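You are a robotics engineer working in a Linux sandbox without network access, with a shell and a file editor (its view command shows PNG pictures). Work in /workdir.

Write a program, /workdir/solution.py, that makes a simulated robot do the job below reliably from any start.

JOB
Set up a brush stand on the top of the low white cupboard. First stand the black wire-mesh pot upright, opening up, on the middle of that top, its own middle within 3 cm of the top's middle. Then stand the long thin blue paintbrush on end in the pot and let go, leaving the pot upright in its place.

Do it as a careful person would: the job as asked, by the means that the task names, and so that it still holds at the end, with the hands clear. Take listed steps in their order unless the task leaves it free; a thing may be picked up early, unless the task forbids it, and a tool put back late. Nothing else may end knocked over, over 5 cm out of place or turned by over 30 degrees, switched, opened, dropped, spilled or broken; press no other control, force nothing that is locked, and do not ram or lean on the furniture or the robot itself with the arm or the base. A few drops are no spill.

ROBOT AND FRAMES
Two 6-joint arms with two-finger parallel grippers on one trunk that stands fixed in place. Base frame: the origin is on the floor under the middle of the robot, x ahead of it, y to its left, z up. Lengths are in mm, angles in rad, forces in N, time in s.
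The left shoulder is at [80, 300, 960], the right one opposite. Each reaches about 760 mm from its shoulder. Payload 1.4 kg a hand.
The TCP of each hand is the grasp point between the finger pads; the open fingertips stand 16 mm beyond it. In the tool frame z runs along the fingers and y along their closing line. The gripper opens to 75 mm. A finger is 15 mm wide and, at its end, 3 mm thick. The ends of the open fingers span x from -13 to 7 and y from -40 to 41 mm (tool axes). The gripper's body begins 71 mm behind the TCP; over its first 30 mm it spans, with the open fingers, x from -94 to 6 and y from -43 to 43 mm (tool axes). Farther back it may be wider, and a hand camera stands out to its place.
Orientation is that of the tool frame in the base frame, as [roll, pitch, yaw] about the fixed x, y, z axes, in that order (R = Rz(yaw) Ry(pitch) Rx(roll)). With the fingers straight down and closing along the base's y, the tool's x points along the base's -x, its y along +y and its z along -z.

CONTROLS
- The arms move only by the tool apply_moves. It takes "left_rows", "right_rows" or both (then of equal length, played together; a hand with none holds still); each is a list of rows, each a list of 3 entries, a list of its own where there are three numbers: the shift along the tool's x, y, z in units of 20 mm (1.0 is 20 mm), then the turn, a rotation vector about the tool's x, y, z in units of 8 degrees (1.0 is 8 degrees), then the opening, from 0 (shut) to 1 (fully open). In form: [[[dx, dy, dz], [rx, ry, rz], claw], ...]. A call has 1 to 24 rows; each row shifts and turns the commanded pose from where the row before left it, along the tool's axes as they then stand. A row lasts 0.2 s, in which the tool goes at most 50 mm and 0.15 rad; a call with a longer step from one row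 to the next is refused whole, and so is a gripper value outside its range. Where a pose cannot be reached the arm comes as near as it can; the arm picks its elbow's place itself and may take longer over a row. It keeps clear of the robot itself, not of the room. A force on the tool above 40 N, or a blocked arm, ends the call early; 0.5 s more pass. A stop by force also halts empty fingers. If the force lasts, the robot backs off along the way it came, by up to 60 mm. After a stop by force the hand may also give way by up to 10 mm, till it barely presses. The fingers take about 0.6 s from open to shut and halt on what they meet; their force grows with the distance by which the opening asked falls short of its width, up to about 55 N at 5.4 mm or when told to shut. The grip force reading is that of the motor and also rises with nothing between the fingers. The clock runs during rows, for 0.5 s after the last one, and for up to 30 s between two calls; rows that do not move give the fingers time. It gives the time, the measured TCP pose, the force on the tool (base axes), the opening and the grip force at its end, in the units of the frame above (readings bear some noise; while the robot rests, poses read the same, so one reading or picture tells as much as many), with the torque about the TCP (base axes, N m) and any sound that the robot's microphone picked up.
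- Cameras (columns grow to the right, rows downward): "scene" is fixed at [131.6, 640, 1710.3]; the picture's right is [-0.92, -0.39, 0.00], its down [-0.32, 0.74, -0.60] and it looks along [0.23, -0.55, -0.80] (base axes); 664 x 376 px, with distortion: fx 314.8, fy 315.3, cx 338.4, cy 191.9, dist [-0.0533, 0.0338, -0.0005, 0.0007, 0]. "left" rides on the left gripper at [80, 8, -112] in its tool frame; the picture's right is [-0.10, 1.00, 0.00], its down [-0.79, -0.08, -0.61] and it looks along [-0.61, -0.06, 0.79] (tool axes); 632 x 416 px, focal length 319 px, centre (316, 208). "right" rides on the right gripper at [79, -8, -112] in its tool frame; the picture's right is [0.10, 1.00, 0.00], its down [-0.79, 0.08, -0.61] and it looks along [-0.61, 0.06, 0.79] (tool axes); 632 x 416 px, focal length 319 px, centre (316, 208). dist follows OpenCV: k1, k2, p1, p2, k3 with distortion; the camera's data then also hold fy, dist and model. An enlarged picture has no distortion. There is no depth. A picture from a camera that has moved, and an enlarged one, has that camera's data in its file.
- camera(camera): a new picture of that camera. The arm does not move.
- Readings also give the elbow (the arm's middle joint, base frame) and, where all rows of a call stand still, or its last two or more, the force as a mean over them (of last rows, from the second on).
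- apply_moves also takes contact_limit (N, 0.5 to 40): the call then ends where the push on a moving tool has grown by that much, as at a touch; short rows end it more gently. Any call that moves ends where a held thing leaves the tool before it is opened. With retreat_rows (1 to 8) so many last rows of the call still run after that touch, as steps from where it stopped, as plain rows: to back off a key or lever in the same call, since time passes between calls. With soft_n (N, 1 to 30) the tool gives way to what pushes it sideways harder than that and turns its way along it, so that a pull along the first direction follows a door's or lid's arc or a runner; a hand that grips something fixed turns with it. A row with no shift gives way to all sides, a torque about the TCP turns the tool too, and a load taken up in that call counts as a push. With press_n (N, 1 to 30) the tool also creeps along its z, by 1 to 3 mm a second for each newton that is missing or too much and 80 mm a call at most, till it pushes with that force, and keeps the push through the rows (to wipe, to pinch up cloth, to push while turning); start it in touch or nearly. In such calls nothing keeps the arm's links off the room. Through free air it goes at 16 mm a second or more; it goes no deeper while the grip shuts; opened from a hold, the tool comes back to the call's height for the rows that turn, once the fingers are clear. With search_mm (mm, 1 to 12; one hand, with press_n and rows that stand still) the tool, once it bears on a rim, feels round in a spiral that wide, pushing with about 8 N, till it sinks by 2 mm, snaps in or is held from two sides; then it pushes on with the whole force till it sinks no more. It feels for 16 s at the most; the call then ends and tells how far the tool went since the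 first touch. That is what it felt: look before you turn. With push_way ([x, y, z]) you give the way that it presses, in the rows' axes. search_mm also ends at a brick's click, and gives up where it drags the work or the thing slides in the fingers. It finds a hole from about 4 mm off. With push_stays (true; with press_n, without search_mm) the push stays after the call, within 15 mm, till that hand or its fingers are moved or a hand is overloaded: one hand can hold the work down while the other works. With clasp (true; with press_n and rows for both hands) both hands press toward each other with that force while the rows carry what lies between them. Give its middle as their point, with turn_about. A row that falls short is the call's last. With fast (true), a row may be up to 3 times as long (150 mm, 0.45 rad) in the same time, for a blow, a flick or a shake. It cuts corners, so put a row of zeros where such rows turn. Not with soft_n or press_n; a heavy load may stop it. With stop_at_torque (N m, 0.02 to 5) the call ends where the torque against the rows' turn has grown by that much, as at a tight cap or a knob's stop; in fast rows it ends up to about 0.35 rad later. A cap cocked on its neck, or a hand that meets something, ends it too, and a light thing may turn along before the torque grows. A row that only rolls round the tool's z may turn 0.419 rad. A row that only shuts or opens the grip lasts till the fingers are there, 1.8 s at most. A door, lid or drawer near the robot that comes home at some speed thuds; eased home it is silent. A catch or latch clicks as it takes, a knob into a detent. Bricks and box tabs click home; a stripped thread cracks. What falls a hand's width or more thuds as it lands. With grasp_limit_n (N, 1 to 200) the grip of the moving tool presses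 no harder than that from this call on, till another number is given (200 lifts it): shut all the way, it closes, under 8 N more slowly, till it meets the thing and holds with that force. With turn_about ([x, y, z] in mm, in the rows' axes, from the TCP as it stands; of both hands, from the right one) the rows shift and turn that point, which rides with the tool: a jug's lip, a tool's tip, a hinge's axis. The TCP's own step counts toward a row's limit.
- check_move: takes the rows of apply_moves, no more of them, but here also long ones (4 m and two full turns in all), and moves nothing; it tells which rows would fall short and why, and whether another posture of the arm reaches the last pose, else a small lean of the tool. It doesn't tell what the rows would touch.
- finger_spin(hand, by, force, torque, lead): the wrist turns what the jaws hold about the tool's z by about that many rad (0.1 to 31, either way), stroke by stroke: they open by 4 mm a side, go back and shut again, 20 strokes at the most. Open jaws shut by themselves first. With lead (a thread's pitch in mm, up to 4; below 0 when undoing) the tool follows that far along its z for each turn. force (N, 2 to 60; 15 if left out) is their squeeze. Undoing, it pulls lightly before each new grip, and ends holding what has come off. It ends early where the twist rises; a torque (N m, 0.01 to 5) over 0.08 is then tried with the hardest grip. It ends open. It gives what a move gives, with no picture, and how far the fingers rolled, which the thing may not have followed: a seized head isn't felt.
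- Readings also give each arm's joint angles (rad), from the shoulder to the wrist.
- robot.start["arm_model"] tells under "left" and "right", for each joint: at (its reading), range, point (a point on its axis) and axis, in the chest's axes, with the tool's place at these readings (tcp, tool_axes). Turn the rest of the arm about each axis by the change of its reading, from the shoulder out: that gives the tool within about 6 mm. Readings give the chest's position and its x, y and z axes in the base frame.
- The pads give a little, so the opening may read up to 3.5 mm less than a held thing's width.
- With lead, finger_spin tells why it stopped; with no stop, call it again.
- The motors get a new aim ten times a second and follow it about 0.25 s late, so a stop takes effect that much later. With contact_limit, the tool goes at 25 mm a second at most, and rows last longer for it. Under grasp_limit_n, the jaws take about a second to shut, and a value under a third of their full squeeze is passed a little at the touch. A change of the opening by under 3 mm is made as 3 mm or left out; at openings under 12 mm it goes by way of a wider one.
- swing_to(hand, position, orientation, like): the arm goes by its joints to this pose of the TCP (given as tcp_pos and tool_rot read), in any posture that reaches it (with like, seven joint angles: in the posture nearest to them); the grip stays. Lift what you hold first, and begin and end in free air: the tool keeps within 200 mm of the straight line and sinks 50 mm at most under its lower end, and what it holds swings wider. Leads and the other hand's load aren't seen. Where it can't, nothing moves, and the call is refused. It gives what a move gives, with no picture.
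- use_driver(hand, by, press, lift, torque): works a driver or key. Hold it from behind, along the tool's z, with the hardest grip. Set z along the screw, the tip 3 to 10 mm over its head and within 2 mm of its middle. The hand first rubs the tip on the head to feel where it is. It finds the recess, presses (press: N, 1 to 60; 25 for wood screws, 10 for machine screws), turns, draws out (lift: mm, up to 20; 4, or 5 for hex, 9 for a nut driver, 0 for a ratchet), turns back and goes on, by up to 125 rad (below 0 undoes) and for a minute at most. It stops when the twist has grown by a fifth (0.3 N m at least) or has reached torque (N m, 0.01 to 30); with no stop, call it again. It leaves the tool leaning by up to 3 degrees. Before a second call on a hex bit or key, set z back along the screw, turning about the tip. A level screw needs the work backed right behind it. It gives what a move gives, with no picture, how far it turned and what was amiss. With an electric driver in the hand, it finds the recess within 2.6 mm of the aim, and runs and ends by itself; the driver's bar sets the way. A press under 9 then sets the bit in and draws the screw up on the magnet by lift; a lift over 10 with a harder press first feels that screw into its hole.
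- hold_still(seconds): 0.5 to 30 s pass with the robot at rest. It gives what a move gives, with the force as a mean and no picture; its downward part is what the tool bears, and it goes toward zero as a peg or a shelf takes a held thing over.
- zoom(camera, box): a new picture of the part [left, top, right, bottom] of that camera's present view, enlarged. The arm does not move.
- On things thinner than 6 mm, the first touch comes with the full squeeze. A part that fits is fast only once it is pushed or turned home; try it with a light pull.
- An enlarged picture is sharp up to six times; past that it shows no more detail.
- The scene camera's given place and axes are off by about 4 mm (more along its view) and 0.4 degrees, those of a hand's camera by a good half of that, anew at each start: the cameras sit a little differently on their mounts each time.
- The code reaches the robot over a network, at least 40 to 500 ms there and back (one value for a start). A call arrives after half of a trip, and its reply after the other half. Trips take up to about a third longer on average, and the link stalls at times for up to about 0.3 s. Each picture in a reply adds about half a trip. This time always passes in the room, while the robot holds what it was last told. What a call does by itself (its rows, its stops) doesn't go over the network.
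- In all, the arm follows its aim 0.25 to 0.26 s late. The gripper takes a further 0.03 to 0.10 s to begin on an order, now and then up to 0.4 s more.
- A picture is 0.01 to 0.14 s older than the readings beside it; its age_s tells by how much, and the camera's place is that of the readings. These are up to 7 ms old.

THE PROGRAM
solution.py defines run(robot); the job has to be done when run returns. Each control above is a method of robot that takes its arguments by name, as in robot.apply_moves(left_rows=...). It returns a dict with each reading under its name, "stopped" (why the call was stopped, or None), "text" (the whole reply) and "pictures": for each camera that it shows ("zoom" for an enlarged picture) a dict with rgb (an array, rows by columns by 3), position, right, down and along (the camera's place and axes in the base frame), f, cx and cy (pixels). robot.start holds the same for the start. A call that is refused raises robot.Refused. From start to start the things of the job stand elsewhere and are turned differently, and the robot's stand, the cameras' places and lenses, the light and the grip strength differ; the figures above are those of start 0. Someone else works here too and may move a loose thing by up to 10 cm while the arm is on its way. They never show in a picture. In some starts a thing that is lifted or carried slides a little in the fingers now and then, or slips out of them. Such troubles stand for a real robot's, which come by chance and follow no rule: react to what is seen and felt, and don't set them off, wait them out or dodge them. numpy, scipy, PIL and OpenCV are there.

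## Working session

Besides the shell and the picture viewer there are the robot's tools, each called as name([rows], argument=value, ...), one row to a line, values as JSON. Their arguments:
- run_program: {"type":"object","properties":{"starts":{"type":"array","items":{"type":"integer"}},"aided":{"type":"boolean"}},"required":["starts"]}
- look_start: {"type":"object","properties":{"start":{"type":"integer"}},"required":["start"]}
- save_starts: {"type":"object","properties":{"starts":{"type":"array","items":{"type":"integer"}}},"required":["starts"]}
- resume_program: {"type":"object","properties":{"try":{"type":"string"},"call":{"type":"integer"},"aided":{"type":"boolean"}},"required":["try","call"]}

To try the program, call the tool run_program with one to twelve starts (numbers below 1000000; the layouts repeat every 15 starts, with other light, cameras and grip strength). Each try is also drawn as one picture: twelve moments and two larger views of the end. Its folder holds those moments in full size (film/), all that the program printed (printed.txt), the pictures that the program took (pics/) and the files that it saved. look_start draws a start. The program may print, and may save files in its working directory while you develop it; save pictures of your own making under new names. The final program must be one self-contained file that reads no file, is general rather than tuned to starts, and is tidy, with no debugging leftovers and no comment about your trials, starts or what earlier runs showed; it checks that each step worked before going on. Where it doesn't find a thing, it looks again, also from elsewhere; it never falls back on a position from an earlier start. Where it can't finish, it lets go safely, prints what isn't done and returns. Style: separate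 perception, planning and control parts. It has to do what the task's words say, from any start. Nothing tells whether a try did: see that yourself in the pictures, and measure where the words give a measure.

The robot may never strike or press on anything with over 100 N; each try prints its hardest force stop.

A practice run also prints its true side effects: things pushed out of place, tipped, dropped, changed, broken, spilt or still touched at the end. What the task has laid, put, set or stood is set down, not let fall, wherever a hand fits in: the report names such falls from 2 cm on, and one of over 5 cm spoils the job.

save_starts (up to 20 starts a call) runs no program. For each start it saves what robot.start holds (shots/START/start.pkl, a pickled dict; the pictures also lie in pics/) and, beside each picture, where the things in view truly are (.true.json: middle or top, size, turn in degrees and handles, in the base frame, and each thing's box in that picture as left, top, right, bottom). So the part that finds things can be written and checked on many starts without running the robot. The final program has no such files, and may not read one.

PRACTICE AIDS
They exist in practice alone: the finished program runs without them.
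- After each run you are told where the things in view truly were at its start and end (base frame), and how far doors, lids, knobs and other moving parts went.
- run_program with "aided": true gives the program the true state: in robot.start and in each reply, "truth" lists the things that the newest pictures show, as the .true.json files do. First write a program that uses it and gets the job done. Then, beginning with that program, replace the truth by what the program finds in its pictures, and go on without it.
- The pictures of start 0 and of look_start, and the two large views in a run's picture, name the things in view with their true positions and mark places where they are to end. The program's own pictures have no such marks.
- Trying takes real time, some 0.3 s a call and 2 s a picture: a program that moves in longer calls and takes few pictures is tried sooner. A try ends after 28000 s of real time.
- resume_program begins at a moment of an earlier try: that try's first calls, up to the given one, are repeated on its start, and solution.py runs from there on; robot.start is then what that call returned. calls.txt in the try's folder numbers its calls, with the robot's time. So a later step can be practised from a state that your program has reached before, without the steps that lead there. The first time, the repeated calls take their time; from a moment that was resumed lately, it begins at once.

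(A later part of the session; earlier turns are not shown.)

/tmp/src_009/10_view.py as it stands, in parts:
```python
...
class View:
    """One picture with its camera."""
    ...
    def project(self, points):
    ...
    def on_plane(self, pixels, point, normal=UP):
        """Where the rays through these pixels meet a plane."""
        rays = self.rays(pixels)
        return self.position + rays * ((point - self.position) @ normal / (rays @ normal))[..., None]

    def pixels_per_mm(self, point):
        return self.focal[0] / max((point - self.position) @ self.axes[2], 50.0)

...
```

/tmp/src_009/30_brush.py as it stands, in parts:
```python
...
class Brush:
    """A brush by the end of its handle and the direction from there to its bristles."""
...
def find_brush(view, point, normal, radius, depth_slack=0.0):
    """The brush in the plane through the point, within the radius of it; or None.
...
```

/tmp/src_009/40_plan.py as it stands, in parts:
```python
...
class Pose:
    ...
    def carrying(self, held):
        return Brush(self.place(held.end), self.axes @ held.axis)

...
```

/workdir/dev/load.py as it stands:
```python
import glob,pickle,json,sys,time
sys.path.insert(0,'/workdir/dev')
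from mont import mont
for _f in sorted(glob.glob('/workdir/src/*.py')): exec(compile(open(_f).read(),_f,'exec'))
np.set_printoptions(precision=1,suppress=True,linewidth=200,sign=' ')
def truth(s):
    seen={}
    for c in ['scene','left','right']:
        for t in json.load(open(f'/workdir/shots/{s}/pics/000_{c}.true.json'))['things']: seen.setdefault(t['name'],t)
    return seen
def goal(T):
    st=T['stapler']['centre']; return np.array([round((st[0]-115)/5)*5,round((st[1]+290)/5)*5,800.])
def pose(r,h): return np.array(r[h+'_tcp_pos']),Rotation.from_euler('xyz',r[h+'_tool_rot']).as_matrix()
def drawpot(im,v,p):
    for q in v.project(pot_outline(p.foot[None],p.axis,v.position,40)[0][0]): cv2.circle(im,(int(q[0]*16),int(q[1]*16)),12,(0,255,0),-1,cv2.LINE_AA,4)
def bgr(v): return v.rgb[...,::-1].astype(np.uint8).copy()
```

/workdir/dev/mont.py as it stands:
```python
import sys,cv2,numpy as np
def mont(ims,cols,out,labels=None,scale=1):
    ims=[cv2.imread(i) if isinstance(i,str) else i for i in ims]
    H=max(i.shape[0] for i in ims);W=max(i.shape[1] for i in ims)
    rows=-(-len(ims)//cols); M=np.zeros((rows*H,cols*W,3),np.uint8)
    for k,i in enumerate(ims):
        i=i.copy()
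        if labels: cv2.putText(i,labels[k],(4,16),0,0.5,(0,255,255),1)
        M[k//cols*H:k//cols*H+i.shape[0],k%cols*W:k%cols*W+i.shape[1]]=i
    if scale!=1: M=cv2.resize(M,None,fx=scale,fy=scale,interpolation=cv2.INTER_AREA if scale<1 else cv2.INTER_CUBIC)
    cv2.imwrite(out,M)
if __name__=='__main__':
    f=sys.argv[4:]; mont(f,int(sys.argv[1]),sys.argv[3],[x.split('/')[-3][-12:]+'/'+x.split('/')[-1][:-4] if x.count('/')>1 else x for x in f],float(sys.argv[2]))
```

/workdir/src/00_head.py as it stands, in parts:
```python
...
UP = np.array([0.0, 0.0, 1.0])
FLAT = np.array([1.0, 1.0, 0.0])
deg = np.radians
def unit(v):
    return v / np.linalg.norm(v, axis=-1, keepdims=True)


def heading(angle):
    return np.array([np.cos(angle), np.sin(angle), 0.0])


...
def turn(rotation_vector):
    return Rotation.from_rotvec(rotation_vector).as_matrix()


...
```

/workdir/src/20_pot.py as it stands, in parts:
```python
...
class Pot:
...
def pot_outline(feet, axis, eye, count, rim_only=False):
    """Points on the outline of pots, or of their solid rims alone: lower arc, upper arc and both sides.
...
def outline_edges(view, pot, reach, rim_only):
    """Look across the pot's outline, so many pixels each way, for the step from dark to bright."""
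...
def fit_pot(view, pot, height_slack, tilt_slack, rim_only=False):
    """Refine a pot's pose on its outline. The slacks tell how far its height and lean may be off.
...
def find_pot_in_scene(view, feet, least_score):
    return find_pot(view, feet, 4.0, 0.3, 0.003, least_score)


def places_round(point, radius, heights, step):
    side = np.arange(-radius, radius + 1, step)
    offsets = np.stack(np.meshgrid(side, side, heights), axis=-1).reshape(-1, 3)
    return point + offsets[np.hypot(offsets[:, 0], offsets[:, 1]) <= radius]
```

View /tmp/m.png

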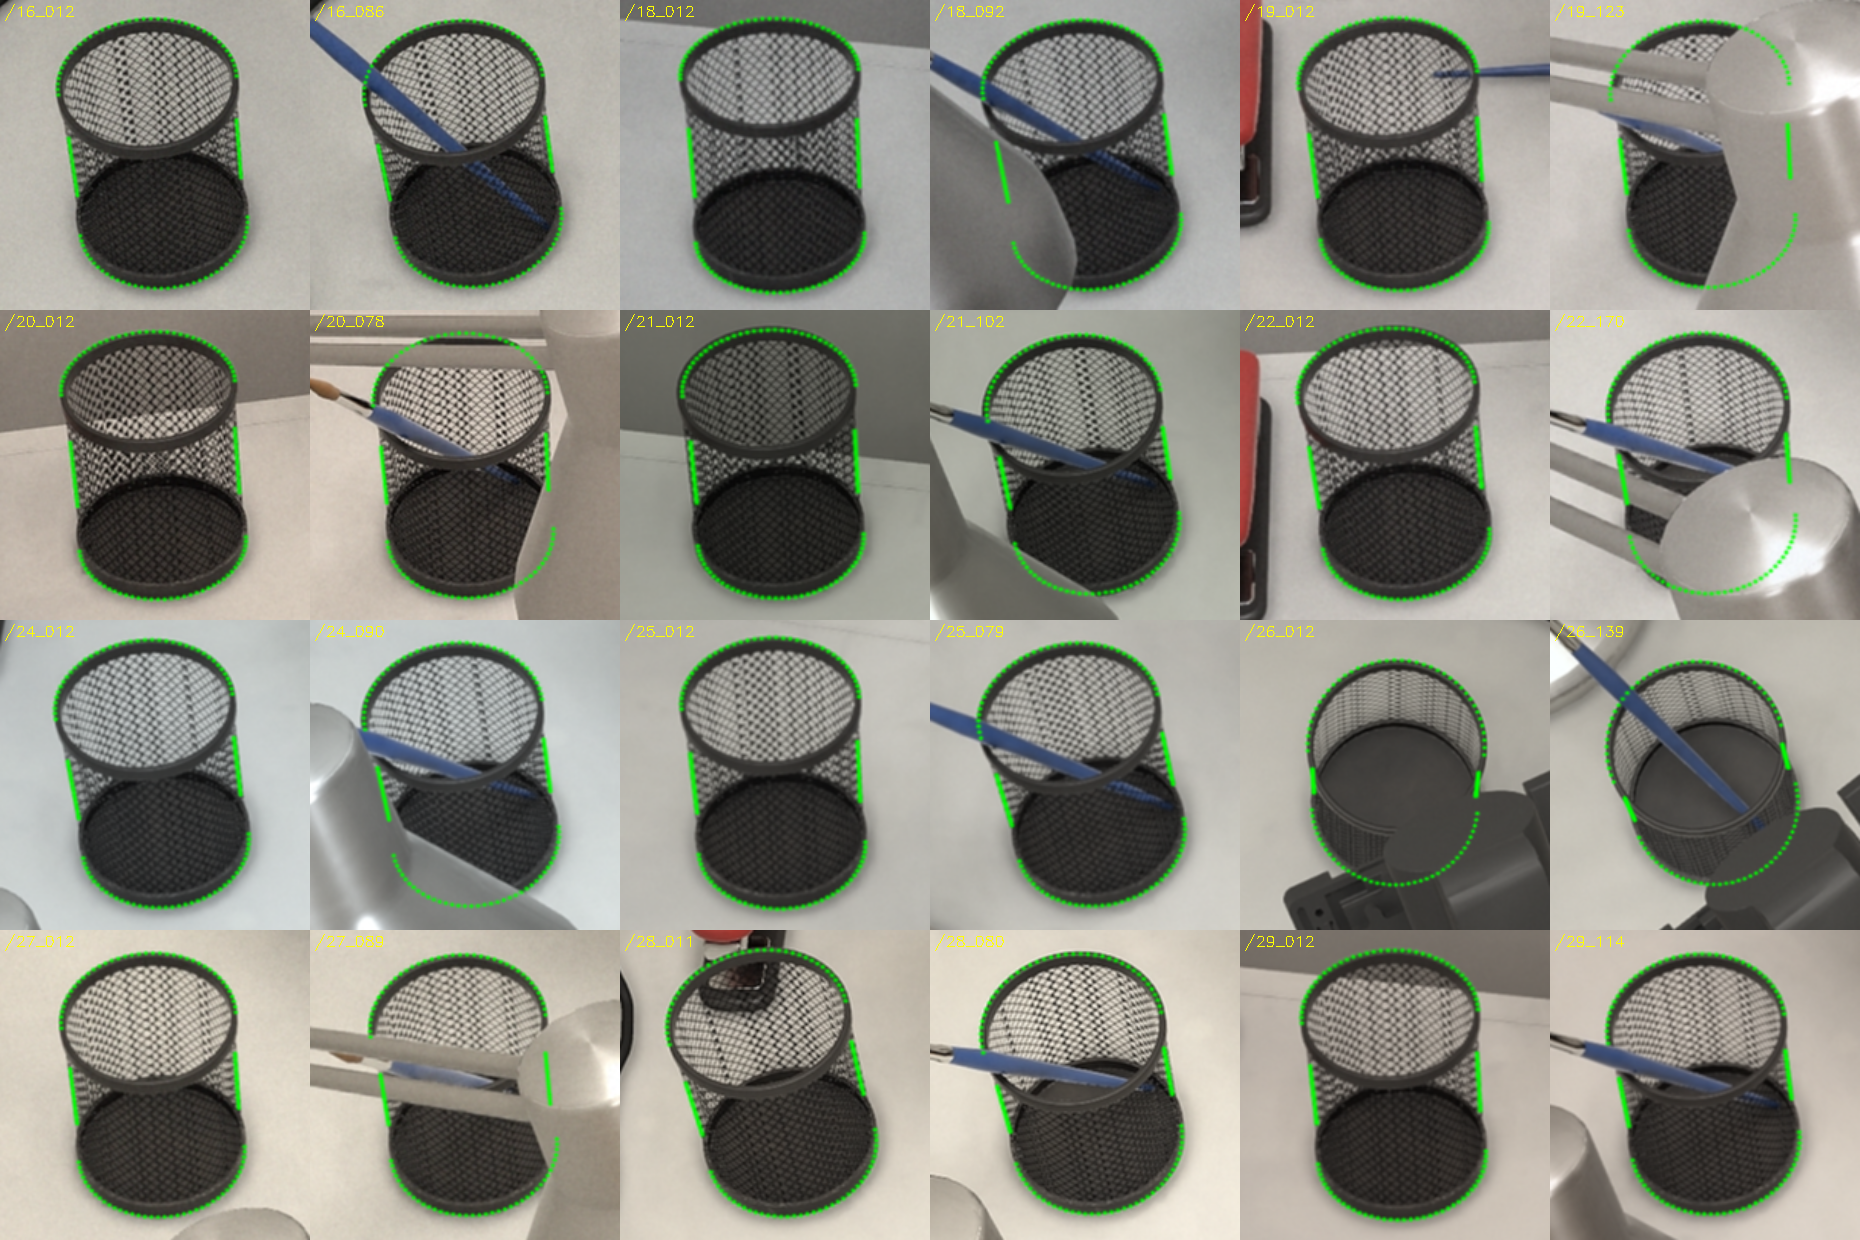

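run_program(starts=[18,28,27,16,26,20,25,8], aided=true)

```text
start 18: the program ran to its end; ended at 114 s after 66 calls; force stops 0; side effects: none; picture: runs/011_start18/film.png
truly, at the start (base frame, mm): pen pot middle [460.0, -141.0, 849.0], turned 171.0 degrees; craft cupboard top top [515.0, 100.0, 800.0], turned -90.0 degrees; fine brush middle [388.0, -13.0, 805.0], turned 154.0 degrees; desk lamp middle [540.0, 329.0, 1028.0], turned -140.0 degrees; desk lamp switch middle [551.0, 244.0, 822.0], slid to -0.0 (shut 0.0, open 2.0); stapler arm middle [630.0, -191.0, 841.0], turned to -0.0 degrees (shut 0.0, open 9.0); stapler middle [630.0, -190.0, 816.0], turned -90.0 degrees; desk lamp plug middle [708.0, -120.0, 950.0], turned -90.0 degrees; desk lamp cord middle [680.0, -10.0, 821.0]
truly, at the end (base frame, mm): pen pot middle [525.0, 94.0, 849.0], turned -168.0 degrees; craft cupboard top top [515.0, 100.0, 800.0], turned -90.0 degrees; fine brush middle [548.0, 111.0, 897.0], turned 41.0 degrees; stapler arm middle [630.0, -191.0, 841.0], turned to -0.0 degrees (shut 0.0, open 9.0); stapler middle [630.0, -190.0, 816.0], turned -90.0 degrees; desk lamp plug middle [708.0, -120.0, 950.0], turned -90.0 degrees
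truly, parts that move: desk lamp switch slides from 0 (shut) to 2 (open) mm: -0 at the start, -0 to -0 on the way, -0 at the end; stapler arm turns from 0 (shut) to 9 (open) degrees: -0 at the start, -0 to -0 on the way, -0 at the end; right craft cupboard door turns from 0 (shut) to 108 (open) degrees: 0 at the start, 0 to 0 on the way, 0 at the end
The pot is 247 mm from the middle of the top.
The pot is 7 mm from the middle of the top.
The pot is 9 mm from the middle of the top.
Done: the pot stands on the middle of the top with the brush in it.

start 28: the program ran to its end; ended at 113 s after 69 calls; force stops 0; side effects: none; picture: runs/011_start28/film.png
truly, at the start (base frame, mm): pen pot middle [591.0, -85.0, 849.0], turned -173.0 degrees; craft cupboard top top [515.0, 50.0, 800.0], turned -90.0 degrees; fine brush middle [369.0, -167.0, 805.0], turned -87.0 degrees; stapler arm middle [630.0, -241.0, 841.0], turned to -0.0 degrees (shut 0.0, open 9.0); stapler middle [630.0, -240.0, 816.0], turned -90.0 degrees; desk lamp middle [540.0, 279.0, 1028.0], turned -140.0 degrees; desk lamp plug middle [708.0, -170.0, 950.0], turned -90.0 degrees; desk lamp cord middle [680.0, -60.0, 821.0]; left craft cupboard door middle [304.0, 249.0, 441.0], turned to 0.0 degrees (shut 0.0, open 108.0)
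truly, at the end (base frame, mm): pen pot middle [523.0, 45.0, 849.0], turned -163.0 degrees; craft cupboard top top [515.0, 50.0, 800.0], turned -90.0 degrees; fine brush middle [545.0, 65.0, 897.0], turned 46.0 degrees; stapler arm middle [630.0, -241.0, 841.0], turned to -0.0 degrees (shut 0.0, open 9.0); stapler middle [630.0, -240.0, 816.0], turned -90.0 degrees; desk lamp plug middle [708.0, -170.0, 950.0], turned -90.0 degrees
truly, parts that move: stapler arm turns from 0 (shut) to 9 (open) degrees: -0 at the start, -0 to -0 on the way, -0 at the end; left craft cupboard door turns from 0 (shut) to 108 (open) degrees: 0 at the start, 0 to 0 on the way, 0 at the end; desk lamp switch slides from 0 (shut) to 2 (open) mm: -0 at the start, -0 to -0 on the way, -0 at the end; right craft cupboard door turns from 0 (shut) to 108 (open) degrees: 0 at the start, 0 to 0 on the way, 0 at the end
The pot is 154 mm from the middle of the top.
The pot is 9 mm from the middle of the top.
The pot is 8 mm from the middle of the top.
Done: the pot stands on the middle of the top with the brush in it.

start 27: the program ran to its end; ended at 136 s after 73 calls; force stops 0; side effects: none; picture: runs/011_start27/film.png
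truly, at the start (base frame, mm): pen pot middle [467.0, 30.0, 849.0], turned -3.0 degrees; craft cupboard top top [515.0, 150.0, 800.0], turned -90.0 degrees; fine brush middle [365.0, -146.0, 805.0], turned 110.0 degrees; desk lamp switch middle [551.0, 294.0, 822.0], slid to -0.0 (shut 0.0, open 2.0); desk lamp middle [540.0, 379.0, 1028.0], turned -140.0 degrees; stapler middle [630.0, -140.0, 816.0], turned -90.0 degrees; stapler arm middle [630.0, -141.0, 841.0], turned to -0.0 degrees (shut 0.0, open 9.0); desk lamp plug middle [708.0, -70.0, 950.0], turned -90.0 degrees; desk lamp cord middle [680.0, 40.0, 821.0]
truly, at the end (base frame, mm): pen pot middle [521.0, 149.0, 849.0], turned 1.0 degrees; craft cupboard top top [515.0, 150.0, 800.0], turned -90.0 degrees; fine brush middle [537.0, 174.0, 897.0], turned 54.0 degrees; stapler arm middle [630.0, -141.0, 841.0], turned to -0.0 degrees (shut 0.0, open 9.0); stapler middle [630.0, -140.0, 816.0], turned -90.0 degrees
truly, parts that move: desk lamp switch slides from 0 (shut) to 2 (open) mm: -0 at the start, -0 to -0 on the way, -0 at the end; stapler arm turns from 0 (shut) to 9 (open) degrees: -0 at the start, -0 to -0 on the way, -0 at the end; right craft cupboard door turns from 0 (shut) to 108 (open) degrees: 0 at the start, 0 to 0 on the way, 0 at the end
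The pot is 128 mm from the middle of the top.
Setback: the pot is no longer where it was.
The pot is 54 mm from the middle of the top.
The pot is 7 mm from the middle of the top.
The pot is 7 mm from the middle of the top.
Done: the pot stands on the middle of the top with the brush in it.

start 16: the program ran to its end; ended at 135 s after 71 calls; force stops 0; side effects: none; picture: runs/011_start16/film.png
truly, at the start (base frame, mm): pen pot middle [570.0, 14.0, 849.0], turned 106.0 degrees; fine brush middle [429.0, -48.0, 805.0], turned -58.0 degrees; desk lamp switch middle [601.0, 244.0, 822.0], slid to -0.0 (shut 0.0, open 2.0); desk lamp middle [590.0, 329.0, 1028.0], turned -140.0 degrees; stapler arm middle [680.0, -191.0, 841.0], turned to -0.0 degrees (shut 0.0, open 9.0); stapler middle [680.0, -190.0, 816.0], turned -90.0 degrees; desk lamp plug middle [758.0, -120.0, 950.0], turned -90.0 degrees; left craft cupboard door middle [354.0, 299.0, 441.0], turned to 0.0 degrees (shut 0.0, open 108.0); desk lamp cord middle [730.0, -10.0, 821.0]
truly, at the end (base frame, mm): pen pot middle [567.0, 96.0, 849.0], turned 116.0 degrees; craft cupboard top top [565.0, 100.0, 800.0], turned -90.0 degrees; fine brush middle [594.0, 109.0, 896.0], turned 27.0 degrees; stapler arm middle [680.0, -191.0, 841.0], turned to -0.0 degrees (shut 0.0, open 9.0); stapler middle [680.0, -190.0, 816.0], turned -90.0 degrees
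truly, parts that move: desk lamp switch slides from 0 (shut) to 2 (open) mm: -0 at the start, -0 to -0 on the way, -0 at the end; stapler arm turns from 0 (shut) to 9 (open) degrees: -0 at the start, -0 to -0 on the way, -0 at the end; left craft cupboard door turns from 0 (shut) to 108 (open) degrees: 0 at the start, 0 to 0 on the way, 0 at the end; right craft cupboard door turns from 0 (shut) to 108 (open) degrees: 0 at the start, 0 to 0 on the way, 0 at the end
The pot is 87 mm from the middle of the top.
The pot is 5 mm from the middle of the top.
The pot is 4 mm from the middle of the top.
Done: the pot stands on the middle of the top with the brush in it.

start 26: the program ran to its end; ended at 161 s after 100 calls; force stops 0; side effects: none; picture: runs/011_start26/film.png
truly, at the start (base frame, mm): pen pot middle [520.0, 16.0, 849.0], turned 150.0 degrees; craft cupboard top top [465.0, 150.0, 800.0], turned -90.0 degrees; fine brush middle [353.0, -63.0, 805.0], turned -105.0 degrees; desk lamp switch middle [501.0, 294.0, 822.0], slid to -0.0 (shut 0.0, open 2.0); desk lamp middle [490.0, 379.0, 1028.0], turned -140.0 degrees; stapler middle [580.0, -140.0, 816.0], turned -90.0 degrees; stapler arm middle [580.0, -141.0, 841.0], turned to -0.0 degrees (shut 0.0, open 9.0); desk lamp plug middle [658.0, -70.0, 950.0], turned -90.0 degrees; desk lamp cord middle [630.0, 40.0, 821.0]
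truly, at the end (base frame, mm): pen pot middle [466.0, 161.0, 849.0], turned 168.0 degrees; craft cupboard top top [465.0, 150.0, 800.0], turned -90.0 degrees; fine brush middle [476.0, 188.0, 897.0], turned 64.0 degrees; stapler arm middle [580.0, -141.0, 841.0], turned to -0.0 degrees (shut 0.0, open 9.0); stapler middle [580.0, -140.0, 816.0], turned -90.0 degrees; desk lamp plug middle [658.0, -70.0, 950.0], turned -90.0 degrees; desk lamp middle [490.0, 379.0, 1028.0], turned -140.0 degrees
truly, parts that move: desk lamp switch slides from 0 (shut) to 2 (open) mm: -0 at the start, -0 to -0 on the way, -0 at the end; stapler arm turns from 0 (shut) to 9 (open) degrees: -0 at the start, -0 to -0 on the way, -0 at the end; right craft cupboard door turns from 0 (shut) to 108 (open) degrees: 0 at the start, 0 to 0 on the way, 0 at the end
The pot is 151 mm from the middle of the top.
Setback: the pot is no longer where it was.
The pot is 162 mm from the middle of the top.
The pot is 3 mm from the middle of the top.
The pot is 6 mm from the middle of the top.
Done: the pot stands on the middle of the top with the brush in it.

start 20: the program ran to its end; ended at 125 s after 72 calls; force stops 0; side effects: none; picture: runs/011_start20/film.png
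truly, at the start (base frame, mm): pen pot middle [521.0, -201.0, 849.0], turned -15.0 degrees; craft cupboard top top [515.0, 100.0, 800.0], turned -90.0 degrees; fine brush middle [399.0, -186.0, 805.0], turned 72.0 degrees; desk lamp middle [540.0, 329.0, 1028.0], turned -140.0 degrees; desk lamp switch middle [551.0, 244.0, 822.0], slid to -0.0 (shut 0.0, open 2.0); stapler arm middle [630.0, -191.0, 841.0], turned to -0.0 degrees (shut 0.0, open 9.0); stapler middle [630.0, -190.0, 816.0], turned -90.0 degrees; desk lamp plug middle [708.0, -120.0, 950.0], turned -90.0 degrees; desk lamp cord middle [680.0, -10.0, 821.0]
truly, at the end (base frame, mm): pen pot middle [515.0, 104.0, 849.0], turned 9.0 degrees; craft cupboard top top [515.0, 100.0, 800.0], turned -90.0 degrees; fine brush middle [539.0, 122.0, 897.0], turned 38.0 degrees; stapler arm middle [630.0, -191.0, 841.0], turned to -0.0 degrees (shut 0.0, open 9.0); stapler middle [630.0, -190.0, 816.0], turned -90.0 degrees; desk lamp plug middle [708.0, -120.0, 950.0], turned -90.0 degrees
truly, parts that move: desk lamp switch slides from 0 (shut) to 2 (open) mm: -0 at the start, -0 to -0 on the way, -0 at the end; stapler arm turns from 0 (shut) to 9 (open) degrees: -0 at the start, -0 to -0 on the way, -0 at the end; right craft cupboard door turns from 0 (shut) to 108 (open) degrees: 0 at the start, 0 to 0 on the way, 0 at the end
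The pot is 300 mm from the middle of the top.
Setback: the pot is no longer where it was.
The pot is 217 mm from the middle of the top.
The pot is 2 mm from the middle of the top.
The pot is 1 mm from the middle of the top.
Done: the pot stands on the middle of the top with the brush in it.

start 25: the program ran to its end; ended at 173 s after 82 calls; force stops 0; side effects: none; picture: runs/011_start25/film.png
truly, at the start (base frame, mm): pen pot middle [443.0, -181.0, 849.0], turned -98.0 degrees; craft cupboard top top [515.0, 50.0, 800.0], turned -90.0 degrees; fine brush middle [354.0, -239.0, 805.0], turned -89.0 degrees; stapler arm middle [630.0, -241.0, 841.0], turned to -0.0 degrees (shut 0.0, open 9.0); stapler middle [630.0, -240.0, 816.0], turned -90.0 degrees; desk lamp middle [540.0, 279.0, 1028.0], turned -140.0 degrees; desk lamp switch middle [551.0, 194.0, 822.0], slid to -0.0 (shut 0.0, open 2.0); desk lamp plug middle [708.0, -170.0, 950.0], turned -90.0 degrees; desk lamp cord middle [680.0, -60.0, 821.0]; left craft cupboard door middle [304.0, 249.0, 441.0], turned to 0.0 degrees (shut 0.0, open 108.0)
truly, at the end (base frame, mm): pen pot middle [525.0, 47.0, 849.0], turned -85.0 degrees; craft cupboard top top [515.0, 50.0, 800.0], turned -90.0 degrees; fine brush middle [550.0, 63.0, 897.0], turned 28.0 degrees; stapler arm middle [630.0, -241.0, 841.0], turned to -0.0 degrees (shut 0.0, open 9.0); stapler middle [630.0, -240.0, 816.0], turned -90.0 degrees; desk lamp plug middle [708.0, -170.0, 950.0], turned -90.0 degrees
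truly, parts that move: stapler arm turns from 0 (shut) to 9 (open) degrees: -0 at the start, -0 to -0 on the way, -0 at the end; desk lamp switch slides from 0 (shut) to 2 (open) mm: -0 at the start, -0 to -0 on the way, -0 at the end; left craft cupboard door turns from 0 (shut) to 108 (open) degrees: 0 at the start, 0 to 0 on the way, 0 at the end; right craft cupboard door turns from 0 (shut) to 108 (open) degrees: 0 at the start, 0 to 0 on the way, 0 at the end
The pot is 241 mm from the middle of the top.
The pot is 9 mm from the middle of the top.
7 r go<lift<carry_brush<insert_brush to [438, -249, 860] err [0, 0, -3] Fz -1 w 0.0 lag [-0.2, -0.9, -0.7, 1.0, 0.0, -0.2] ['stopped in row 5 (right hand): the held thing left the tool; the commanded pose is now the measured one']
Setback: the right arm was stopped: stopped in row 5 (right hand): the held thing left the tool; the commanded pose is now the measured one.
The pot is 9 mm from the middle of the top.
The pot is 9 mm from the middle of the top.
Done: the pot stands on the middle of the top with the brush in it.

start 8: the program ran to its end; ended at 111 s after 63 calls; force stops 0; side effects: none; picture: runs/011_start8/film.png
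truly, at the start (base frame, mm): pen pot middle [583.0, -121.0, 849.0], turned -129.0 degrees; fine brush middle [476.0, -158.0, 805.0], turned 90.0 degrees; desk lamp switch middle [601.0, 294.0, 822.0], slid to -0.0 (shut 0.0, open 2.0); desk lamp middle [590.0, 379.0, 1028.0], turned -140.0 degrees; stapler middle [680.0, -140.0, 816.0], turned -90.0 degrees; stapler arm middle [680.0, -141.0, 841.0], turned to -0.0 degrees (shut 0.0, open 9.0); desk lamp plug middle [758.0, -70.0, 950.0], turned -90.0 degrees; desk lamp cord middle [730.0, 40.0, 821.0]
truly, at the end (base frame, mm): pen pot middle [561.0, 155.0, 849.0], turned -110.0 degrees; craft cupboard top top [565.0, 150.0, 800.0], turned -90.0 degrees; fine brush middle [584.0, 175.0, 897.0], turned 50.0 degrees; stapler arm middle [680.0, -141.0, 841.0], turned to -0.0 degrees (shut 0.0, open 9.0); stapler middle [680.0, -140.0, 816.0], turned -90.0 degrees
truly, parts that move: desk lamp switch slides from 0 (shut) to 2 (open) mm: -0 at the start, -0 to -0 on the way, -0 at the end; stapler arm turns from 0 (shut) to 9 (open) degrees: -0 at the start, -0 to -0 on the way, -0 at the end; right craft cupboard door turns from 0 (shut) to 108 (open) degrees: 0 at the start, 0 to 0 on the way, 0 at the end
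The pot is 272 mm from the middle of the top.
The pot is 8 mm from the middle of the top.
The pot is 8 mm from the middle of the top.
Done: the pot stands on the middle of the top with the brush in it.
```

```bash
cd /workdir; cat > dev/t_held.py <<'EOF'
exec(open('/workdir/dev/load.py').read())
import io,contextlib
for f in sorted(glob.glob('/workdir/runs/*/held.pkl')):
    for i,d in enumerate(pickle.load(open(f,'rb'))):
        T={t['name']:t for t in (d['truth'] if isinstance(d['truth'],list) else d['truth']['things'])}
        if i==0 and 'start18' in f: print(T['fine brush'],T['pen pot'])
        P=Pose(*d['pose']); pot=Pot(*d['pot']); h=Brush(*d['held']); b=Brush(*d['before'])
        true_mid=np.array(T['fine brush']['centre'])-np.array(T['pen pot']['centre'])-UP*49+pot.mouth
        loc=lambda p:P.axes.T@(p-P.position)
        print(f[14:25],i,'true mid',loc(true_mid),'before',b.middle,'measured',h.middle,'err',h.middle-loc(true_mid),'seen axis',np.degrees(d['seen'][1][:2]),'pot axis',np.degrees(pot.axis[:2]), 'end err vs pot', P.axes.T@(true_mid-112.5*(P.axes@h.axis)-pot.mouth))
EOF
python dev/t_held.py
```

```text
011_start16 0 true mid [ 34.    2.4   4. ] before [ 27.5   0.   10.8] measured [39.6 -9.3 10. ] err [  5.7 -11.8   6. ] seen axis [-5.4  1.8] pot axis [ 1.3  2.9] end err vs pot [-32.3  11.4  -4.3]
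{'name': 'fine brush', 'centre': [548.0, 103.0, 1047.0], 'size': [225.0, 9.0, 10.0], 'yaw': 47.0, 'tilt': 76, 'foot_top_z': [937.0, 1157.0]} {'name': 'pen pot', 'centre': [524.0, 94.0, 849.0], 'size': [80.0, 80.0, 98.0], 'yaw': -168.0, 'tilt': 0, 'foot_top_z': [800.0, 898.0]}
011_start18 0 true mid [26.4 -8.5 15.6] before [ 27.5   0.   11.5] measured [ 34.9 -37.5  28.5] err [  8.4 -28.9  12.9] seen axis [-5.9  3.6] pot axis [-1.9 -1.5] end err vs pot [-39.9   4.1 -14.7]
011_start18 1 true mid [28.4 -5.3 17.1] before [ 34.9 -37.5  28.5] measured [ 38.4 -36.5  29.1] err [ 10.  -31.2  12. ] seen axis [-5.2  3.2] pot axis [-1.9 -1.5] end err vs pot [-41.   30.3 -12.7]
011_start20 0 true mid [ 29.5   9.3   3.1] before [ 27.5   0.   11.5] measured [ 31.3   4.3   5.9] err [ 1.9 -5.   2.9] seen axis [-0.5  0.4] pot axis [ 2.9  0.1] end err vs pot [-34.2  10.9 -10.1]
011_start25 0 true mid [ 27.9   1.4  17.8] before [27.5 -0.  11.5] measured [ 35.2 -20.4  27.2] err [  7.3 -21.8   9.5] seen axis [-4.1  4.3] pot axis [-2.   0.2] end err vs pot [-37.3  12.8  -2.6]
011_start25 1 true mid [ 29.6   2.3  18.2] before [ 35.2 -20.4  27.2] measured [ 38.  -24.3  28.9] err [  8.4 -26.6  10.7] seen axis [-4.3  4.4] pot axis [-2.   0.2] end err vs pot [-42.   23.7 -15.7]
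011_start26 0 true mid [26.   4.1 -1.4] before [27.5 -0.  11.5] measured [ 32.9 -20.9   6.8] err [  6.9 -25.    8.2] seen axis [-2.6 -0.5] pot axis [ 4.8 -1.5] end err vs pot [-37.9   8.1 -16.7]
011_start26 1 true mid [25.7  1.6 -0.5] before [ 32.9 -20.9   6.8] measured [ 33.4 -24.4   8.2] err [  7.7 -26.    8.7] seen axis [-2.4 -0.6] pot axis [ 4.8 -1.5] end err vs pot [-40.5  20.9 -13.9]
011_start27 0 true mid [ 31.5   1.7  12. ] before [27.5 -0.  11.5] measured [ 38.1 -16.7  21. ] err [  6.5 -18.4   9. ] seen axis [-4.4  3.3] pot axis [ 1.4 -0.8] end err vs pot [-30.3  12.1  -8.5]
011_start28 0 true mid [29.2 -5.1 15.2] before [ 27.5   0.   11.5] measured [ 37.7 -28.7  23.4] err [  8.5 -23.6   8.2] seen axis [-4.3  1.8] pot axis [ 0.3 -3.1] end err vs pot [-34.1   1.2  -8.9]
011_start28 1 true mid [31.2 -5.4 15.7] before [ 37.7 -28.7  23.4] measured [ 41.7 -38.1  27.8] err [ 10.5 -32.7  12.1] seen axis [-4.1  1.8] pot axis [ 0.3 -3.1] end err vs pot [-38.6  25.  -10.7]
011_start8/ 0 true mid [ 30.5   7.1   6. ] before [ 27.5   0.   11.5] measured [33.2 -2.3 12.3] err [ 2.6 -9.4  6.2] seen axis [-0.8  1.6] pot axis [ 1.7  0.8] end err vs pot [-32.9  10.8  -8.1]
```

```bash
cd /workdir; cat > dev/t_held.py <<'EOF'
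exec(open('/workdir/dev/load.py').read())
import io,contextlib
for f in sorted(glob.glob('/workdir/runs/*/held.pkl')):
    for i,d in enumerate(pickle.load(open(f,'rb'))):
        T={t['name']:t for t in (d['truth'] if isinstance(d['truth'],list) else d['truth']['things'])}
        P=Pose(*d['pose']); pot=Pot(*d['pot']); seen=Pot(*d['seen'])
        if i==0: b=Brush(*d['before'])
        B=T['fine brush']; ax=heading(deg(B['yaw']))*np.cos(deg(B['tilt']))+UP*np.sin(deg(B['tilt']))
        off=pot.mouth-np.array(T['pen pot']['centre'])-UP*49
        true_end=np.array(B['centre'])+off-112.5*ax
        v=View(d['picture']); level=turn(np.cross(seen.axis,UP))
        v.position=pot.mouth+level@(v.position-seen.mouth); v.axes=v.axes@level.T
        F=np.array([unit(P.axes[:,2]*FLAT),P.axes[:,1],UP])
        o=[]
        for slack in (0.,6.,12.,40.):
            with contextlib.redirect_stdout(io.StringIO()):
                br=find_brush(v,P.carrying(b).middle,P.axes[:,1],160.,slack)
            o.append(F@(br.end-true_end))
        print(f[14:25],i,'blind',F@(P.carrying(b).end-true_end),'slack0,6,12,40',*o, 'axis err',np.degrees(F@(br.axis-ax))[:2])
EOF
python dev/t_held.py
```

```text
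011_start16 0 blind [ 0.3 -5.5  6.4] slack0,6,12,40 [ 4.2 -5.5 -3.2] [ 4.2 -5.5 -3.2] [ 4.2 -5.5 -3.2] [ 4.2 -5.5 -3.2] axis err [-1.8  1.6]
011_start18 0 blind [ 3.7 12.  -2. ] slack0,6,12,40 [-4.1 12.   0.1] [-0.5  3.8 -2.4] [  6.3 -11.8  -7. ] [ 10.4 -21.5 -10. ] axis err [-0.5 -1.8]
011_start18 1 blind [ 3.3  9.2  0.3] slack0,6,12,40 [-1.7  9.2  0.8] [ 1.6  1.  -1. ] [ 4.2 -5.5 -3. ] [ 4.2 -5.5 -3. ] axis err [-0.5 -2. ]
011_start20 0 blind [ 5.2 -8.7  1.1] slack0,6,12,40 [ 6.2 -8.7 -4.1] [ 5.5 -6.7 -2.4] [ 3.9 -2.9 -1.8] [ 3.9 -2.9 -1.8] axis err [-1.  -0.3]
011_start25 0 blind [-10.3  -5.7   2.1] slack0,6,12,40 [-1.9 -5.7 -2.1] [-0.1 -9.7 -2.9] [-0.1 -9.7 -2.9] [-0.1 -9.7 -2.9] axis err [ 0.6  2.2]
011_start25 1 blind [-10.2  -6.5   3.6] slack0,6,12,40 [-1.6 -6.5 -1.1] [-1.6 -6.5 -1.1] [-1.6 -6.5 -1.1] [-1.6 -6.5 -1.1] axis err [ 0.7  2.1]
011_start26 0 blind [ 9.5  4.  -3.5] slack0,6,12,40 [-2.6  4.  -3. ] [-0.4 -2.1 -4.4] [  4.1 -15.2  -7.4] [  4.1 -15.2  -7.4] axis err [ 1.2 -4.1]
011_start26 1 blind [ 7.9  6.2 -3.6] slack0,6,12,40 [-4.9  6.2 -2.5] [-3.3  2.1 -3.3] [  1.5 -10.8  -6.6] [  2.3 -13.   -7.6] axis err [ 1.5 -4. ]
011_start27 0 blind [-2.3  3.   4.3] slack0,6,12,40 [-0.8  3.  -1.4] [ 0.1  1.  -2.4] [ 5.2 -9.5 -5.5] [  6.2 -11.7  -6.5] axis err [ 0.4 -2.4]
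011_start28 0 blind [  1.2  12.8   1.1] slack0,6,12,40 [-5.  12.8 -1. ] [-2.4  6.7 -2.6] [ 3.9 -8.7 -6.8] [  4.8 -11.   -7.8] axis err [ 0.  -3.9]
011_start28 1 blind [  0.2  13.    3.3] slack0,6,12,40 [-4.4 13.   0.6] [-1.3  4.8 -2.2] [ 1.2 -1.8 -4.1] [  5.8 -13.3  -7.1] axis err [ 0.4 -3.9]
011_start8/ 0 blind [ 3.6 -6.6  2.4] slack0,6,12,40 [ 7.4 -6.6 -2.8] [ 7.4 -6.6 -2.8] [ 7.4 -6.6 -2.8] [ 6.1 -4.6 -2.8] axis err [-1.5 -0.2]
```

```bash
cd /workdir; cat > /tmp/t.py <<'EOF'
exec(open('/workdir/dev/load.py').read())
def loadv(f):
    d=json.load(open(f+'.json')); d['rgb']=cv2.imread(f+'.png')[...,::-1]; return View(d)
for r in ['22','21','16','18','25','29','20']:
    f=sorted(glob.glob(f'/workdir/runs/010_start{r}/pics/*_zoom.png'))[0][:-4]
    v=loadv(f); c=v.on_plane(v.size/2,UP*849.); c[2]=800
    p=find_pot_in_scene(v,places_round(c,80.,[0.],4.),0.0)
    e,n,s,fo=outline_edges(v,p,6,False); m=np.sum((e-v.project(pot_outline(p.foot[None],p.axis,v.position,40)[0][0]))*n,axis=1)/v.pixels_per_mm(p.middle)
    print(r,v.position,v.focal,v.centre, json.load(open(f+'.json')).keys() if r=='22' else '');print('  foot',m[:40:5],'rim',m[40:80:5],'sides',m[80::10])
    print('  free',fit_pot(v,p,100.,0.003).foot, fit_pot(v,p,100.,0.003).score, 'tilt free', np.degrees(fit_pot(v,p,.3,0.1).axis[:2]),fit_pot(v,p,.3,0.1).score)
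EOF
python /tmp/t.py
```

```text
   pot [ 548.5 -173.   800.5] [ 0.1 -0.3] [0.78, 0.78, 0.76]
22 [  472.3   725.3  1756.5] [ 1723.  1723.] [ 533.1  422.3] dict_keys(['position', 'right', 'down', 'along', 'f', 'cx', 'cy', 'age_s'])
  foot [ 0.4  0.4  0.   0.   0.4  0.4  0.7  0.7] rim [ 1.8  1.8  1.5  1.1  1.1  1.1  0.4  0.4] sides [ 0.7  0.7  1.8  1.8]
  free [ 546.9 -160.   814.4] 1.0 tilt free [ 0.2 -5. ] 1.0
   pot [ 463.8 -266.4  800.3] [-0.1 -0.2] [0.61, 0.61, 0.64]
21 [  139.2   935.1  2035.6] [ 2246.5  2246.5] [ 527.5  485.2] 
  foot [ 1.1  1.1  0.8  0.8  0.4  0.4  0.   0. ] rim [ 0.4  0.8  1.1  1.5  1.9  1.9  2.3  2.3] sides [ 2.3  2.6  0.4  0.4]
  free [ 458.1 -242.3  825. ] 1.0 tilt free [ 1.9 -6.7] 0.8416666666666667
   pot [ 572.6   17.5  800.5] [ 0.2 -0.3] [1.0, 0.3, 1.0]
16 [    4.4   580.9  1726. ] [ 1883.9  1883.9] [ 507.6  341.2] 
  foot [ 0.3  0.3  0.3  0.3  0.3  0.3  0.3  0.3] rim [ 0.6  0.3  0.3  0.3  0.3  0.3  0.3  0.6] sides [ 0.9  0.9  0.6  0.6]
  free [ 567.8   22.3  808. ] 1.0 tilt free [ 1.3 -1.5] 1.0
   pot [ 461.3 -140.8  800.3] [-0.  -0.1] [1.0, 1.0, 0.37]
18 [  218.1   825.6  1642.8] [ 1740.7  1740.7] [ 473.2  407.4] 
  foot [ 0.4  0.4  0.   0.   0.   0.   0.4  0.4] rim [ 0.7  0.4  0.4  0.   0.   0.   0.   0.4] sides [ 0.7  0.7  0.7  1.1]
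  free [ 459.9 -135.5  804.7] 1.0 tilt free [ 0.3 -1.9] 1.0
   pot [ 440.9 -182.1  800.5] [ 0.1 -0.3] [1.0, 1.0, 0.39]
25 [  174.6   649.4  1756.8] [ 1708.2  1708.2] [ 471.1  422.3] 
  foot [ 0.4  0.4  0.   0.   0.   0.   0.   0.4] rim [ 0.7  0.4  0.4  0.4  0.4  0.4  0.4  0.4] sides [ 0.7  0.7  0.7  1.1]
  free [ 439.  -176.2  807.1] 1.0 tilt free [ 0.5 -1.8] 1.0
   pot [ 469.5 -125.3  800.3] [ 0.  -0.2] [1.0, 1.0, 0.4]
29 [  202.1   924.5  2026.1] [ 2150.9  2150.9] [ 491.9  457.3] 
  foot [ 0.4  0.4  0.4  0.   0.   0.   0.4  0.4] rim [ 0.7  0.4  0.4  0.   0.4  0.   0.   0.4] sides [ 0.7  1.1  0.7  1.1]
  free [ 467.7 -118.   808.3] 1.0 tilt free [ 0.3 -1.3] 1.0
   pot [ 513.6 -201.7  800.4] [ 0.1 -0.2] [1.0, 1.0, 0.21]
20 [  597.5  1052.3  1916.1] [ 2368.3  2368.3] [ 570.3  376.2] 
  foot [ 0.   0.3  0.   0.   0.3  0.3  0.3  0.3] rim [ 0.7  0.7  0.3  0.3  0.3  0.3  0.3  0.3] sides [ 0.7  0.7  1.   1. ]
  free [ 514.  -192.6  808.1] 1.0 tilt free [ 0.1 -2.6] 1.0
```

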